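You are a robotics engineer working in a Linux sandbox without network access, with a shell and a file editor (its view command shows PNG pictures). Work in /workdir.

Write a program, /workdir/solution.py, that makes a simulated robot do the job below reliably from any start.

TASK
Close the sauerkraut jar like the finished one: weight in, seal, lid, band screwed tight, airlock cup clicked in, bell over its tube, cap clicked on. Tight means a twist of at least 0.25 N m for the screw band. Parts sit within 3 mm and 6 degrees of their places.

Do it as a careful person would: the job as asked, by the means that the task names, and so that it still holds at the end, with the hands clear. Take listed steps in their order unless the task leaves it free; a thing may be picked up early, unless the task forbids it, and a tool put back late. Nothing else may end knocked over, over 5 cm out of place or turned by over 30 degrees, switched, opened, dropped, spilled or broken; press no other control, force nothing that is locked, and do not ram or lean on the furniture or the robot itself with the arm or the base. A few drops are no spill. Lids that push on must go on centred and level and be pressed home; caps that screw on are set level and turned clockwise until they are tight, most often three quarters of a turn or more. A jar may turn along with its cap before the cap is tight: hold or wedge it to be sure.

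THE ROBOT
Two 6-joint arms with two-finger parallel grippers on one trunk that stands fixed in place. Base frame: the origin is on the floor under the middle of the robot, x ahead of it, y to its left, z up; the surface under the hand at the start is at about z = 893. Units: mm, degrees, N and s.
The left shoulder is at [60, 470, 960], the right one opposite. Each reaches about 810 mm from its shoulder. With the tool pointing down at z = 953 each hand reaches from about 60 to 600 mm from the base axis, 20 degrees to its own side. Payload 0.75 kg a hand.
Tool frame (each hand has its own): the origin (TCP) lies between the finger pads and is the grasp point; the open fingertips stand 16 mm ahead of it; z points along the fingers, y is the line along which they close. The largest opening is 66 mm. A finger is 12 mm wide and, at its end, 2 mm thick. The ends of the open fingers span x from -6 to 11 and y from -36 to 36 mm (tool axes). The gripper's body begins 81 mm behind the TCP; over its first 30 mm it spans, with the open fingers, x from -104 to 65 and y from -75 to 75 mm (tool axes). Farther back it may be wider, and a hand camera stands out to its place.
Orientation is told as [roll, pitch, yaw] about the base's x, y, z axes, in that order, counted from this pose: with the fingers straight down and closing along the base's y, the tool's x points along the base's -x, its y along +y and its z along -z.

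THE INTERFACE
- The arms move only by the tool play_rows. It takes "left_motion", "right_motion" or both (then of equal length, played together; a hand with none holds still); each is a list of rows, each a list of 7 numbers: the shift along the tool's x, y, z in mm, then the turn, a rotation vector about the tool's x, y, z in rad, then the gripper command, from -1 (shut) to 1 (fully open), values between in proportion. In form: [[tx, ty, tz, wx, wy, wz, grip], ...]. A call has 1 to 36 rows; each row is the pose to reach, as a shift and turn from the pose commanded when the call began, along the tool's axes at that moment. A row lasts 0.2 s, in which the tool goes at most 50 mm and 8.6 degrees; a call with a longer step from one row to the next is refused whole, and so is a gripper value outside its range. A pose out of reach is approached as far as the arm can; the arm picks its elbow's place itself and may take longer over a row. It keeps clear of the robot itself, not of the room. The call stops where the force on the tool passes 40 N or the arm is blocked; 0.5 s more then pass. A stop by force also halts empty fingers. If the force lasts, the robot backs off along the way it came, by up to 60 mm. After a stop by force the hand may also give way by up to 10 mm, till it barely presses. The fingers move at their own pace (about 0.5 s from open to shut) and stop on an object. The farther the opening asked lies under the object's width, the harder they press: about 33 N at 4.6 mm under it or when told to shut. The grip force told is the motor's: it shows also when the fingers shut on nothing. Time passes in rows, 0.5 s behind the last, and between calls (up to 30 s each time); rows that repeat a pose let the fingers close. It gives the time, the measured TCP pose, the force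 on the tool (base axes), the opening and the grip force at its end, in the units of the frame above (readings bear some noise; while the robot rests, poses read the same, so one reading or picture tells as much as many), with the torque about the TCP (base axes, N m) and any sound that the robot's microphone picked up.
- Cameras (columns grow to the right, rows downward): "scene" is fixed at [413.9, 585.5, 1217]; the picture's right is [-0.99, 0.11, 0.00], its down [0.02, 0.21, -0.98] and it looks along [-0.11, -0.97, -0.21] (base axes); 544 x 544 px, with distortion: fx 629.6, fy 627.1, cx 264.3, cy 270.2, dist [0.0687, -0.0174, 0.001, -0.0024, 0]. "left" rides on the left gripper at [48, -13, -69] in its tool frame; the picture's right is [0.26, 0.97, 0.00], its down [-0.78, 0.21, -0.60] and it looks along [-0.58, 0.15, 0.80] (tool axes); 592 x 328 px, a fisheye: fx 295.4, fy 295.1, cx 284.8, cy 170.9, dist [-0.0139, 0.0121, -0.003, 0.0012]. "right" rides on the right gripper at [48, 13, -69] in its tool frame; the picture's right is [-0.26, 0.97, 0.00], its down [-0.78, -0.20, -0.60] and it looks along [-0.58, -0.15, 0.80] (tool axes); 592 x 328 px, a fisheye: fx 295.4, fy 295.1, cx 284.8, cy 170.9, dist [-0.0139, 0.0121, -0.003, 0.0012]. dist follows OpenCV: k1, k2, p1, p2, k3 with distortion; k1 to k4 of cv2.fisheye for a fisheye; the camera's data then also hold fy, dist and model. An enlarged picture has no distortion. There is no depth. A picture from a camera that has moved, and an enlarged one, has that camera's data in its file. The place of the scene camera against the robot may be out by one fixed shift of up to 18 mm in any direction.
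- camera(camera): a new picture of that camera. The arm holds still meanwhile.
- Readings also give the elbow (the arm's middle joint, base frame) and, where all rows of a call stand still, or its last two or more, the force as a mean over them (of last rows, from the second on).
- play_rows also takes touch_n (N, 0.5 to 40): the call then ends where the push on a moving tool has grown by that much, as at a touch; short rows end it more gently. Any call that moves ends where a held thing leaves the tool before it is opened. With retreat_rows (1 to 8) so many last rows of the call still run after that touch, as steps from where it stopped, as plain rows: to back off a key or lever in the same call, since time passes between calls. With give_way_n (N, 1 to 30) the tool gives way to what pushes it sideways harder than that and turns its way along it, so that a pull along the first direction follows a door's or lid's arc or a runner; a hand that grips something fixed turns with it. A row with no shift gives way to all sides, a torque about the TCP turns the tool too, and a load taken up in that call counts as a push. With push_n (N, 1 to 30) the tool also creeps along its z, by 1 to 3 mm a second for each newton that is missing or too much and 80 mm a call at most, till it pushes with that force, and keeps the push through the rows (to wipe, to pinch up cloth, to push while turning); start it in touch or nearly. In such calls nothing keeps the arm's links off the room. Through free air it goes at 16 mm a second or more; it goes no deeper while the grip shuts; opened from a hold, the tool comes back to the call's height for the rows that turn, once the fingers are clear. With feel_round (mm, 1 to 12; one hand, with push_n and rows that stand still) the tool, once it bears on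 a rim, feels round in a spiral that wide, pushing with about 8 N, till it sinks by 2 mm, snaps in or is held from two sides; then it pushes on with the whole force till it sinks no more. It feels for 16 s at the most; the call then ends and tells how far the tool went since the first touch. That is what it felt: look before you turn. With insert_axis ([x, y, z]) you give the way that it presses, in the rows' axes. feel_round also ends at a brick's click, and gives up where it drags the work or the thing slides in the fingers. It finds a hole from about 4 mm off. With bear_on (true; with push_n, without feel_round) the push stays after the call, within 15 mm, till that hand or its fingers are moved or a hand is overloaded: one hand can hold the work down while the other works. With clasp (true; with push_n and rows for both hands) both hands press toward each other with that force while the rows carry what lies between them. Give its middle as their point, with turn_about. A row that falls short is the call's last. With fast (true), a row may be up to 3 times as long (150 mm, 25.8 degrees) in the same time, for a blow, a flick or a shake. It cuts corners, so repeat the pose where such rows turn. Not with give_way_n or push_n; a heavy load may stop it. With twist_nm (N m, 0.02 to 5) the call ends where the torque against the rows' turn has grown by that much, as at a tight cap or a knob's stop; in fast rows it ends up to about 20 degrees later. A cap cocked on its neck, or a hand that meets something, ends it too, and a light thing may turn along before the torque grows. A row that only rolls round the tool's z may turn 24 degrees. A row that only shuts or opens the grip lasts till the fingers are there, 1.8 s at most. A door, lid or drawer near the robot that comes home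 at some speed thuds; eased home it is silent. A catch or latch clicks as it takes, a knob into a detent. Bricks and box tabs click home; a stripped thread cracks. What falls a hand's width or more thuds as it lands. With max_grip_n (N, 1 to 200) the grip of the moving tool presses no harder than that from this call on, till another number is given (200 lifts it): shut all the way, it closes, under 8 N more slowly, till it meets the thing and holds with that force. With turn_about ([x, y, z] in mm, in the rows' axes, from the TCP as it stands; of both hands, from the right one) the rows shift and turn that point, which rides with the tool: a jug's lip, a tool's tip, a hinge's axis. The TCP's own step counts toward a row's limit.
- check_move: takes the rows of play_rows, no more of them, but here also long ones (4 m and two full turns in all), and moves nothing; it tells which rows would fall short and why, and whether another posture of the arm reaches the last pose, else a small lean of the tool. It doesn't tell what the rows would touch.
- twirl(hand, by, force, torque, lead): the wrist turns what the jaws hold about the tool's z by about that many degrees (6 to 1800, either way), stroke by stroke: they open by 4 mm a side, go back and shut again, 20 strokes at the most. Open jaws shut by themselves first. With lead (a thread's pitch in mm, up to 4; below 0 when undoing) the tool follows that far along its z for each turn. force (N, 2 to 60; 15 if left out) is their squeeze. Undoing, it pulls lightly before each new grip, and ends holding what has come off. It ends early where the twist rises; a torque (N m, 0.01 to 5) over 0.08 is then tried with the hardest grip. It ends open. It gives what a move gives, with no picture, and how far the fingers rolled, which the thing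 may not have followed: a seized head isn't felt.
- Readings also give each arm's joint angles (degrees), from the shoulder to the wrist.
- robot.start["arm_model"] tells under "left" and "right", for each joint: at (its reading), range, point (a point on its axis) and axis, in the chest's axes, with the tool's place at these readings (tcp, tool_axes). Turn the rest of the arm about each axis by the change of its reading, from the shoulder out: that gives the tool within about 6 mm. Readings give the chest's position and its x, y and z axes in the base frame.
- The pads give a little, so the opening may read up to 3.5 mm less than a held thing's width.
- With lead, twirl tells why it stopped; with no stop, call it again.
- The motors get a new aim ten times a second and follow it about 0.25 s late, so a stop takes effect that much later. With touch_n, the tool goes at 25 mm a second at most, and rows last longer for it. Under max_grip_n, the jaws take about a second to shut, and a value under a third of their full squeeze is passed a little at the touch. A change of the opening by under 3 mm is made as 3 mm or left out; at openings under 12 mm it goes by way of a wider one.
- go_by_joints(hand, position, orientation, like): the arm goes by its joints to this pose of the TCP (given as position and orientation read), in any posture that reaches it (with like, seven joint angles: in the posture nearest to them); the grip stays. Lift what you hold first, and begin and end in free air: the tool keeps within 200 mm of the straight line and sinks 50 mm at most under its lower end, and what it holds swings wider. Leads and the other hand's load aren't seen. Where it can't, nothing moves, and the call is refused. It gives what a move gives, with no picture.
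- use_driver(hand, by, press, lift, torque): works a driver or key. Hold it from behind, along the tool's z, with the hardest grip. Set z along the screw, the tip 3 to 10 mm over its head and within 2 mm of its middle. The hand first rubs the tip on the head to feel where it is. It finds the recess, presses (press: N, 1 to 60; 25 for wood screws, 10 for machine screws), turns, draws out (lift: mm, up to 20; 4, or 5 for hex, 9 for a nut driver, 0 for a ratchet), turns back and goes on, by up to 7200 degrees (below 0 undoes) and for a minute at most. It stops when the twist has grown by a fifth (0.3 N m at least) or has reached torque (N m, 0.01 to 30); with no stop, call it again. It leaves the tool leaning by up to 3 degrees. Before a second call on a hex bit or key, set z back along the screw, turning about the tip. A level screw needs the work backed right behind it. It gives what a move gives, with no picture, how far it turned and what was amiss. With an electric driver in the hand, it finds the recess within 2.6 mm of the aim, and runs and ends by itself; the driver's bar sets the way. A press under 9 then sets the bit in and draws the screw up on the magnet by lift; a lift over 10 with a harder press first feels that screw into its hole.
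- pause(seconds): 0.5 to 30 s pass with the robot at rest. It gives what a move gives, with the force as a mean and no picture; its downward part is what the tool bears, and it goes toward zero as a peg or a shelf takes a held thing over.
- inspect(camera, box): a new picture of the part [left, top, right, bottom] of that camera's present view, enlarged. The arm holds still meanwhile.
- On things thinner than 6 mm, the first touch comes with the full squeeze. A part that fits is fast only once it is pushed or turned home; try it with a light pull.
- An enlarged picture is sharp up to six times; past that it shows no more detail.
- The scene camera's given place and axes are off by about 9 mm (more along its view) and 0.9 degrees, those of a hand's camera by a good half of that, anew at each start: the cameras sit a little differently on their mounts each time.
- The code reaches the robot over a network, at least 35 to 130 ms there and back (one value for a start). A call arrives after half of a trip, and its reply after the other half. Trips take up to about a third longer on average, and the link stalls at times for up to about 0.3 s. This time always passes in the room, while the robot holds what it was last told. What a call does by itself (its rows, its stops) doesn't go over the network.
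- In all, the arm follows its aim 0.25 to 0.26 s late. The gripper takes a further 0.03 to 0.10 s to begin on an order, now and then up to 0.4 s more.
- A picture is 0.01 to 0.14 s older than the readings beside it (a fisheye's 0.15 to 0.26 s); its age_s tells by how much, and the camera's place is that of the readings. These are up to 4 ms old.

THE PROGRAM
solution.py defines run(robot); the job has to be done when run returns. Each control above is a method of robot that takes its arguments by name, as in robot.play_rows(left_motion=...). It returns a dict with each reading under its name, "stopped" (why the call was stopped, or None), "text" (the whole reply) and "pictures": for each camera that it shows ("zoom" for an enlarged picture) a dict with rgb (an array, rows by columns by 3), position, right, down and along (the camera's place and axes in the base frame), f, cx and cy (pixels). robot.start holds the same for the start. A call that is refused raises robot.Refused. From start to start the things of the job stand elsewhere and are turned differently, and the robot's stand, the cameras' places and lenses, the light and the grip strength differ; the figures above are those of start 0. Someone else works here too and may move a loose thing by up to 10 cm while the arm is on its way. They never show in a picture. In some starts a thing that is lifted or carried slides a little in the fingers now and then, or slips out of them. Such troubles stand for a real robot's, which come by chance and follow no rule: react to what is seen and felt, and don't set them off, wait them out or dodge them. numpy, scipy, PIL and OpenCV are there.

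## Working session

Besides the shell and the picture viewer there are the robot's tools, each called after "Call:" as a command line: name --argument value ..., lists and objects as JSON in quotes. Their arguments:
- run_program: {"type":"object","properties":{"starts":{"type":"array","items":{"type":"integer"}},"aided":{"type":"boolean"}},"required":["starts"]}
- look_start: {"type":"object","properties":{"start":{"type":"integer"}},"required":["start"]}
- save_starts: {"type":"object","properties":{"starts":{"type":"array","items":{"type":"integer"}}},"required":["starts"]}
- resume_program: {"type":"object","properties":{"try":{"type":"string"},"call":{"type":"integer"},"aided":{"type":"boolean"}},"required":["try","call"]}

Start 0 reads:
time_s: 0.0
left_position: [280.4, 70.6, 1145.3]
left_orientation: [0.8, 0.5, -0.2]
left_contact_force: [0.3, -0.1, 0.2]
left_wrist_torque: [0.07, -0.02, -0.02]
left_grip_width: 66.0
left_finger_force: 0.0
left_joint angles: [61.1, 30.4, 0.0, 28.2, 0.1, 122.4, 60.9]
left_elbow: [157.9, 292.0, 1188.9]
right_position: [308.9, -172.2, 1146.4]
right_orientation: [-0.6, 0.5, 0.0]
right_contact_force: [0.5, 0.0, 0.2]
right_wrist_torque: [0.02, 0.01, -0.01]
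right_grip_width: 66.0
right_finger_force: 0.1
right_joint angles: [50.1, 9.5, 0.0, 61.0, 0.0, 110.4, 50.0]
right_elbow: [128.8, -387.1, 1246.0]
chest position: [0.0, -0.0, 960.1]
chest axes: [[1.0, -0.0002, 0.0], [0.0002, 1.0, 0.0], [0.0, 0.0, 1.0]]
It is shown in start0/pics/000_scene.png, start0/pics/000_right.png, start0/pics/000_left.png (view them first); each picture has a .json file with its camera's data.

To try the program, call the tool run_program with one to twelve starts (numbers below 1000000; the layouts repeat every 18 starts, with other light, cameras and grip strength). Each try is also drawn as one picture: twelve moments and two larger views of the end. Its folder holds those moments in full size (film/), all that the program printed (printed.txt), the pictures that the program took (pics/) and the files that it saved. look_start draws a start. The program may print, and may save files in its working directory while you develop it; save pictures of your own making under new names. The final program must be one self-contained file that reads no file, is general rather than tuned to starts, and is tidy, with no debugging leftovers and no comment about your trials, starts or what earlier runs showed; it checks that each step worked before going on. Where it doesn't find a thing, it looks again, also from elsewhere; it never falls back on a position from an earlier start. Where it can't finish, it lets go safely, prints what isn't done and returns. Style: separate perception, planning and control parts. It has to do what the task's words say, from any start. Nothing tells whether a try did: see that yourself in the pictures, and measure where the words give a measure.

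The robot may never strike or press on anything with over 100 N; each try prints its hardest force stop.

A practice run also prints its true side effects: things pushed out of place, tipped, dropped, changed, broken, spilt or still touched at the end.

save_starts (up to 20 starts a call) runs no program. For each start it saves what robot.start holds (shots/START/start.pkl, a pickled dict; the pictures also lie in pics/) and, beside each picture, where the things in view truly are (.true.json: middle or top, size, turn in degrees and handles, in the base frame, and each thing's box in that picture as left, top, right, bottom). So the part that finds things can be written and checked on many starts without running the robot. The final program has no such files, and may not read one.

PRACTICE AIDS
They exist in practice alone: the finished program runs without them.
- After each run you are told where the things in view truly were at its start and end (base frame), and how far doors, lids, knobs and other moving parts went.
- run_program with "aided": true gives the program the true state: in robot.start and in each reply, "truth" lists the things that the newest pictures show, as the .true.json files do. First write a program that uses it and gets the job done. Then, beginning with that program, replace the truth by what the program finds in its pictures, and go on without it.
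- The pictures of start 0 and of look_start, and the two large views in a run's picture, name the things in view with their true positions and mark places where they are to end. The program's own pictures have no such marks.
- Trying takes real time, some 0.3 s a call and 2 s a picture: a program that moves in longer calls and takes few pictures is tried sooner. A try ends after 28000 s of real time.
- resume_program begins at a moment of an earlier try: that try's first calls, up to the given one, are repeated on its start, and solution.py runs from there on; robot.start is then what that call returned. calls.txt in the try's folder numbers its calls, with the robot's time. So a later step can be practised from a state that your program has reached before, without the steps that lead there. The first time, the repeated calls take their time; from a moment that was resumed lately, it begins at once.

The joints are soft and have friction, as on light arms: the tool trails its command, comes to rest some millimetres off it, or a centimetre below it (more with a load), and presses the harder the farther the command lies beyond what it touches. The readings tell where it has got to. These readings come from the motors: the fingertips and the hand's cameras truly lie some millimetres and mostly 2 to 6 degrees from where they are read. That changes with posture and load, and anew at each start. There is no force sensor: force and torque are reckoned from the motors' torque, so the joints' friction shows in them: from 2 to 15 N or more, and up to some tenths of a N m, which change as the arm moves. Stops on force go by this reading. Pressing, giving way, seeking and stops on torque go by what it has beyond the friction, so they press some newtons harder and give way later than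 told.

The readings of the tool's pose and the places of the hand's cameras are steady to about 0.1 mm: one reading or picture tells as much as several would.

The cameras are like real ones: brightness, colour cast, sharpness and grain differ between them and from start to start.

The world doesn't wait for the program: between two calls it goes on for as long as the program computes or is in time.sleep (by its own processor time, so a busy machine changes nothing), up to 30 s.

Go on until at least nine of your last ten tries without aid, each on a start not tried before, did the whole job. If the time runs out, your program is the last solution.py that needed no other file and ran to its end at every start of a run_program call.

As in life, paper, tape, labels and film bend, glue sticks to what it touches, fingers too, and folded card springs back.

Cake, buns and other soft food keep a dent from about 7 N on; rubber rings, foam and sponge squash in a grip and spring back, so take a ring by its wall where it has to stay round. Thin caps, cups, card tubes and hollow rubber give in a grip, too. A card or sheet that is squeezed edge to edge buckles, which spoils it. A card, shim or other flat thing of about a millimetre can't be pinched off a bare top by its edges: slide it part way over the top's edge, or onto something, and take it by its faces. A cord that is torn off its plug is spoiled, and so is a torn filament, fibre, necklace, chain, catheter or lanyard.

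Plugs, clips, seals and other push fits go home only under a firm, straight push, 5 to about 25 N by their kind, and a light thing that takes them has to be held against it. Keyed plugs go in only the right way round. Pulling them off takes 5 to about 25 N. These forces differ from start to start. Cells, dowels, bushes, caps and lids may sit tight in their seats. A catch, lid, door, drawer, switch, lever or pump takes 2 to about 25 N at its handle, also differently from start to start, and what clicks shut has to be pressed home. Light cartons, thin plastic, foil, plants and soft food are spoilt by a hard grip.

```bash
cd /workdir; ls -laR . | head -50; cat start0/pics/*.json; nproc; free -g; python3 -V
```

```text
.:
total 16
drwxr-xr-x  4 agent agent 4096 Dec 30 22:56 .
drwxr-xr-x 22 root  root  4096 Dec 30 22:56 ..
drwxr-xr-x  2 agent agent 4096 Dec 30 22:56 pics
drwxr-xr-x  3 agent agent 4096 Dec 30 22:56 start0

./pics:
total 8
drwxr-xr-x 2 agent agent 4096 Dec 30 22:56 .
drwxr-xr-x 4 agent agent 4096 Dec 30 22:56 ..

./start0:
total 12
drwxr-xr-x 3 agent agent 4096 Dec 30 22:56 .
drwxr-xr-x 4 agent agent 4096 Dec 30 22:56 ..
drwxr-xr-x 2 agent agent 4096 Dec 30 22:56 pics

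./start0/pics:
total 1000
drwxr-xr-x 2 agent agent   4096 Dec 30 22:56 .
drwxr-xr-x 3 agent agent   4096 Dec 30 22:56 ..
-rw-r--r-- 1 agent agent    271 Jan  1  1970 000_left.json
-rw-r--r-- 1 agent agent 304023 Jan  1  1970 000_left.png
-rw-r--r-- 1 agent agent    275 Jan  1  1970 000_right.json
-rw-r--r-- 1 agent agent 286228 Jan  1  1970 000_right.png
-rw-r--r-- 1 agent agent    273 Jan  1  1970 000_scene.json
-rw-r--r-- 1 agent agent 406740 Jan  1  1970 000_scene.png
{"position": [232.9, 57.2, 1215.1], "right": [-0.2522, 0.9675, 0.0161], "down": [0.7821, 0.1941, 0.5922], "along": [0.5698, 0.1618, -0.8057], "f": 295.4, "cx": 284.8, "cy": 170.9, "fy": 295.1, "dist": [-0.0139, 0.0121, -0.003, 0.0012], "model": "fisheye", "age_s": 0.198}{"position": [262.1, -158.9, 1216.0], "right": [0.2552, 0.9668, -0.0127], "down": [0.7819, -0.1986, 0.5909], "along": [0.5689, -0.1608, -0.8066], "f": 295.4, "cx": 284.8, "cy": 170.9, "fy": 295.1, "dist": [-0.0139, 0.0121, -0.003, 0.0012], "model": "fisheye", "age_s": 0.224}{"position": [413.9, 585.5, 1217.0], "right": [-0.994, 0.1092, 0.0], "down": [0.0227, 0.2069, -0.9781], "along": [-0.1069, -0.9723, -0.2081], "f": 629.6, "cx": 264.3, "cy": 270.2, "fy": 627.1, "dist": [0.0687, -0.0174, 0.001, -0.0024, 0], "model": "radial", "age_s": 0.032}2
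               total        used        free      shared  buff/cache   available
Mem:               3           0           3           0           0           3
Swap:              0           0           0
Python 3.13.15
```

View /workdir/start0/pics/000_scene.png

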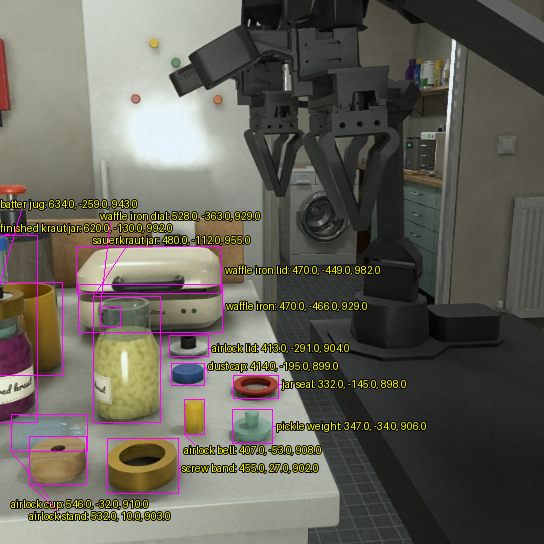

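View /workdir/start0/pics/000_right.png

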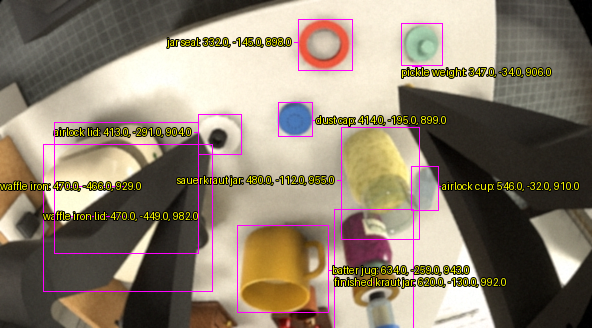

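View /workdir/start0/pics/000_left.png

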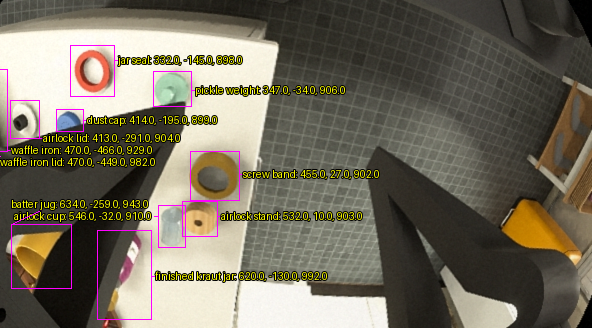

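Call:
save_starts --starts '[0,1,2,3,4,5,6,7,8,9,10,11,12,13,14,15,16,17]'

```text
shots/0: start.pkl, pics/000_scene.true.json, pics/000_right.true.json, pics/000_left.true.json
shots/1: start.pkl, pics/000_scene.true.json, pics/000_right.true.json, pics/000_left.true.json
shots/2: start.pkl, pics/000_scene.true.json, pics/000_right.true.json, pics/000_left.true.json
shots/3: start.pkl, pics/000_scene.true.json, pics/000_right.true.json, pics/000_left.true.json
shots/4: start.pkl, pics/000_scene.true.json, pics/000_right.true.json, pics/000_left.true.json
shots/5: start.pkl, pics/000_scene.true.json, pics/000_right.true.json, pics/000_left.true.json
shots/6: start.pkl, pics/000_scene.true.json, pics/000_right.true.json, pics/000_left.true.json
shots/7: start.pkl, pics/000_scene.true.json, pics/000_right.true.json, pics/000_left.true.json
shots/8: start.pkl, pics/000_scene.true.json, pics/000_right.true.json, pics/000_left.true.json
shots/9: start.pkl, pics/000_scene.true.json, pics/000_right.true.json, pics/000_left.true.json
shots/10: start.pkl, pics/000_scene.true.json, pics/000_right.true.json, pics/000_left.true.json
shots/11: start.pkl, pics/000_scene.true.json, pics/000_right.true.json, pics/000_left.true.json
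shots/12: start.pkl, pics/000_scene.true.json, pics/000_right.true.json, pics/000_left.true.json
shots/13: start.pkl, pics/000_scene.true.json, pics/000_right.true.json, pics/000_left.true.json
shots/14: start.pkl, pics/000_scene.true.json, pics/000_right.true.json, pics/000_left.true.json
shots/15: start.pkl, pics/000_scene.true.json, pics/000_right.true.json, pics/000_left.true.json
shots/16: start.pkl, pics/000_scene.true.json, pics/000_right.true.json, pics/000_left.true.json
shots/17: start.pkl, pics/000_scene.true.json, pics/000_right.true.json, pics/000_left.true.json
```

Call:
look_start --start 1

```text
time_s: 0.0
left_position: [263.8, 118.9, 1146.1]
left_orientation: [0.7, 0.4, -0.2]
left_contact_force: [0.1, -0.5, -0.7]
left_wrist_torque: [0.0, 0.04, -0.04]
left_grip_width: 66.1
left_finger_force: 0.1
left_joint angles: [59.9, 13.8, 0.0, 54.9, 0.0, 112.1, 59.7]
left_elbow: [125.0, 358.1, 1237.1]
right_position: [269.7, -103.7, 1145.6]
right_orientation: [-0.6, 0.5, 0.3]
right_contact_force: [-0.6, 0.4, -0.4]
right_wrist_torque: [-0.01, 0.0, 0.0]
right_grip_width: 66.1
right_finger_force: 0.0
right_joint angles: [60.1, 17.9, 0.0, 48.8, 0.2, 114.0, 59.8]
right_elbow: [134.1, -341.0, 1227.0]
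chest position: [0.1, -0.1, 960.0]
chest axes: [[1.0, 0.0, 0.0], [0.0, 1.0, 0.0], [0.0, 0.0, 1.0]]
pictures: runs/002_start1/pics/000_scene.png, runs/002_start1/pics/000_right.png, runs/002_start1/pics/000_left.png
```

```bash
cd /workdir; ls -R shots/0; cat shots/0/pics/000_scene.true.json; echo; python3 -c "
import pickle
s=pickle.load(open('shots/0/start.pkl','rb'))
for k,v in s.items():
    if k!='pictures': print(k, v)
for k,v in s['pictures'].items():
    print(k,{a:(b if a!='rgb' else b.shape) for a,b in v.items()})
"; pip list 2>/dev/null; which gcc g++ cc
```

```text
shots/0:
pics
start.pkl

shots/0/pics:
000_left.json
000_left.png
000_left.true.json
000_right.json
000_right.png
000_right.true.json
000_scene.json
000_scene.png
000_scene.true.json
{"time_s": 0.0, "things": [{"name": "sauerkraut jar", "centre": [480.0, -112.0, 955.0], "size": [70.0, 70.0, 125.0], "yaw": 111.0, "tilt": 0, "foot_top_z": [893.0, 1018.0], "box": [93, 296, 160, 422]}, {"name": "pickle weight", "centre": [347.0, -34.0, 906.0], "size": [41.0, 41.0, 26.0], "yaw": 177.0, "tilt": 0, "foot_top_z": [893.0, 919.0], "box": [232, 409, 272, 443]}, {"name": "jar seal", "centre": [332.0, -145.0, 898.0], "size": [54.0, 54.0, 10.0], "yaw": -82.0, "tilt": 0, "foot_top_z": [893.0, 902.0], "box": [233, 375, 278, 398]}, {"name": "airlock lid", "centre": [413.0, -291.0, 904.0], "size": [54.0, 54.0, 22.0], "yaw": 121.0, "tilt": 0, "foot_top_z": [893.0, 915.0], "box": [169, 335, 208, 356]}, {"name": "airlock bell", "centre": [407.0, -53.0, 908.0], "size": [21.0, 21.0, 31.0], "yaw": 25.0, "tilt": 0, "foot_top_z": [893.0, 924.0], "box": [184, 399, 204, 434]}, {"name": "screw band", "centre": [455.0, 27.0, 902.0], "size": [62.0, 62.0, 19.0], "yaw": 176.0, "tilt": 0, "foot_top_z": [893.0, 912.0], "box": [107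, 438, 178, 493]}, {"name": "airlock cup", "centre": [546.0, -32.0, 910.0], "size": [34.0, 34.0, 65.0], "yaw": 84.0, "tilt": 90, "foot_top_z": [893.0, 927.0], "box": [11, 414, 87, 451]}, {"name": "dust cap", "centre": [414.0, -195.0, 899.0], "size": [40.0, 40.0, 12.0], "yaw": 171.0, "tilt": 0, "foot_top_z": [893.0, 905.0], "box": [171, 363, 204, 385]}, {"name": "airlock stand", "centre": [532.0, 10.0, 903.0], "size": [48.0, 48.0, 21.0], "yaw": 180.0, "tilt": 0, "foot_top_z": [893.0, 914.0], "box": [29, 436, 86, 484]}, {"name": "waffle iron lid", "centre": [470.0, -449.0, 982.0], "handles": [[470.0, -330.0, 981.0]], "moves": "turns", "axis": [1.0, 0.0, 0.0], "pivot": [470.0, -548.0, 963.0], "now": -0.0, "shut_open": [0.0, 100.0], "box": [76, 246, 221, 293]}, {"name": "finished kraut jar", "centre": [620.0, -130.0, 992.0], "size": [70.0, 70.0, 197.0], "yaw": -135.0, "tilt": 0, "foot_top_z": [893.0, 1090.0], "box": [-19, 235, 37, 422]}, {"name": "waffle iron dial", "centre": [528.0, -363.0, 929.0], "handles": [[528.0, -362.0, 929.0]], "moves": "turns", "axis": [0.0, -1.0, 0.0], "pivot": [528.0, -370.0, 929.0], "now": 0.0, "shut_open": [0.0, 90.0], "box": [100, 306, 120, 326]}, {"name": "waffle iron", "centre": [470.0, -466.0, 929.0], "size": [216.0, 189.0, 72.0], "yaw": 180.0, "tilt": 0, "foot_top_z": [893.0, 965.0], "box": [78, 284, 222, 332]}, {"name": "batter jug", "centre": [634.0, -259.0, 943.0], "size": [145.0, 112.0, 100.0], "yaw": 110.0, "tilt": 0, "foot_top_z": [893.0, 993.0], "handles": [[612.0, -198.0, 950.0]], "box": [-19, 282, 62, 375]}]}
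stopped None
text time_s: 0.0
left_position: [280.4, 70.6, 1145.3]
left_orientation: [0.8, 0.5, -0.2]
left_contact_force: [0.3, -0.1, 0.2]
left_wrist_torque: [0.07, -0.02, -0.02]
left_grip_width: 66.0
left_finger_force: 0.0
left_joint angles: [61.1, 30.4, 0.0, 28.2, 0.1, 122.4, 60.9]
left_elbow: [157.9, 292.0, 1188.9]
right_position: [308.9, -172.2, 1146.4]
right_orientation: [-0.6, 0.5, 0.0]
right_contact_force: [0.5, 0.0, 0.2]
right_wrist_torque: [0.02, 0.01, -0.01]
right_grip_width: 66.0
right_finger_force: 0.1
right_joint angles: [50.1, 9.5, 0.0, 61.0, 0.0, 110.4, 50.0]
right_elbow: [128.8, -387.1, 1246.0]
chest position: [0.0, -0.0, 960.1]
chest axes: [[1.0, -0.0002, 0.0], [0.0002, 1.0, 0.0], [0.0, 0.0, 1.0]]
time_s 0.0
left_position [280.4, 70.6, 1145.3]
left_orientation [0.8, 0.5, -0.2]
left_contact_force [0.3, -0.1, 0.2]
left_wrist_torque [0.07, -0.02, -0.02]
left_grip_width 66.0
left_finger_force 0.0
left_joint angles [61.1, 30.4, 0.0, 28.2, 0.1, 122.4, 60.9]
left_elbow [157.9, 292.0, 1188.9]
right_position [308.9, -172.2, 1146.4]
right_orientation [-0.6, 0.5, 0.0]
right_contact_force [0.5, 0.0, 0.2]
right_wrist_torque [0.02, 0.01, -0.01]
right_grip_width 66.0
right_finger_force 0.1
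right_joint angles [50.1, 9.5, 0.0, 61.0, 0.0, 110.4, 50.0]
right_elbow [128.8, -387.1, 1246.0]
chest position [0.0, -0.0, 960.1]
chest axes [[1.0, -0.0002, 0.0], [0.0002, 1.0, 0.0], [0.0, 0.0, 1.0]]
arm_model {'left': {'at': [61.06, 30.42, 0.0, 28.16, 0.13, 122.36, 60.87], 'range': [[-175.0, 175.0], [-104.0, 70.0], [0.0, 0.0], [2.0, 178.0], [-175.0, 175.0], [-105.0, 126.0], [-175.0, 175.0]], 'point': [[60.0, 470.0, -48.1], [60.0, 470.0, 0.0], [60.0, 470.0, 0.0], [158.3, 292.1, 228.6], [240.9, 142.8, 332.8], [282.2, 68.1, 385.0], [281.2, 69.5, 280.2]], 'axis': [[0.0, 0.0, -1.0], [0.8751, 0.4839, 0.0], [0.0, 0.0, 0.0], [0.8751, 0.4839, 0.0], [-0.4129, 0.7468, -0.5213], [0.8757, 0.4828, -0.002], [0.0096, -0.0134, 0.9999]], 'slides': [False, False, False, False, False, False, False], 'tcp': [280.4, 70.8, 185.2], 'tool_axes': [[-1.0, 0.0038, 0.0089], [0.0039, 0.9999, 0.0133], [-0.0088, 0.0134, -0.9999]]}, 'right': {'at': [50.11, 9.53, 0.0, 60.96, 0.05, 110.37, 50.04], 'range': [[-175.0, 175.0], [-104.0, 70.0], [0.0, 0.0], [2.0, 178.0], [-175.0, 175.0], [-105.0, 126.0], [-175.0, 175.0]], 'point': [[60.0, -470.0, -48.0], [60.0, -470.0, 0.0], [60.0, -470.0, 0.0], [129.5, -386.8, 286.0], [250.4, -242.2, 352.8], [310.9, -169.8, 386.2], [309.8, -171.0, 281.4]], 'axis': [[0.0, 0.0, 1.0], [-0.7673, 0.6413, 0.0], [0.0, 0.0, 0.0], [-0.7673, 0.6413, 0.0], [0.6045, 0.7233, 0.3339], [-0.7675, 0.6411, 0.0008], [-0.0103, -0.0111, -0.9999]], 'slides': [False, False, False, False, False, False, False], 'tcp': [308.9, -172.1, 186.4], 'tool_axes': [[-1.0, -0.0007, 0.0095], [-0.0008, 0.9999, -0.0111], [-0.0095, -0.0111, -0.9999]]}}
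scene {'position': array([ 413.9,  585.5, 1217. ]), 'right': array([-0.994 ,  0.1092,  0.    ]), 'down': array([ 0.0227,  0.2069, -0.9781]), 'along': array([-0.1069, -0.9723, -0.2081]), 'f': 629.6, 'cx': 264.3, 'cy': 270.2, 'fy': 627.1, 'dist': array([ 0.0687, -0.0174,  0.001 , -0.0024,  0.    ]), 'model': 'radial', 'age_s': 0.032, 'rgb': (544, 544, 3)}
right {'position': array([ 262.1, -158.9, 1216. ]), 'right': array([ 0.2552,  0.9668, -0.0127]), 'down': array([ 0.7819, -0.1986,  0.5909]), 'along': array([ 0.5689, -0.1608, -0.8066]), 'f': 295.4, 'cx': 284.8, 'cy': 170.9, 'fy': 295.1, 'dist': array([-0.0139,  0.0121, -0.003 ,  0.0012]), 'model': 'fisheye', 'age_s': 0.224, 'rgb': (328, 592, 3)}
left {'position': array([ 232.9,   57.2, 1215.1]), 'right': array([-0.2522,  0.9675,  0.0161]), 'down': array([0.7821, 0.1941, 0.5922]), 'along': array([ 0.5698,  0.1618, -0.8057]), 'f': 295.4, 'cx': 284.8, 'cy': 170.9, 'fy': 295.1, 'dist': array([-0.0139,  0.0121, -0.003 ,  0.0012]), 'model': 'fisheye', 'age_s': 0.198, 'rgb': (328, 592, 3)}which: no gcc in (/usr/local/sbin:/usr/local/bin:/usr/sbin:/usr/bin:/sbin:/bin)
which: no g++ in (/usr/local/sbin:/usr/local/bin:/usr/sbin:/usr/bin:/sbin:/bin)
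which: no cc in (/usr/local/sbin:/usr/local/bin:/usr/sbin:/usr/bin:/sbin:/bin)
```

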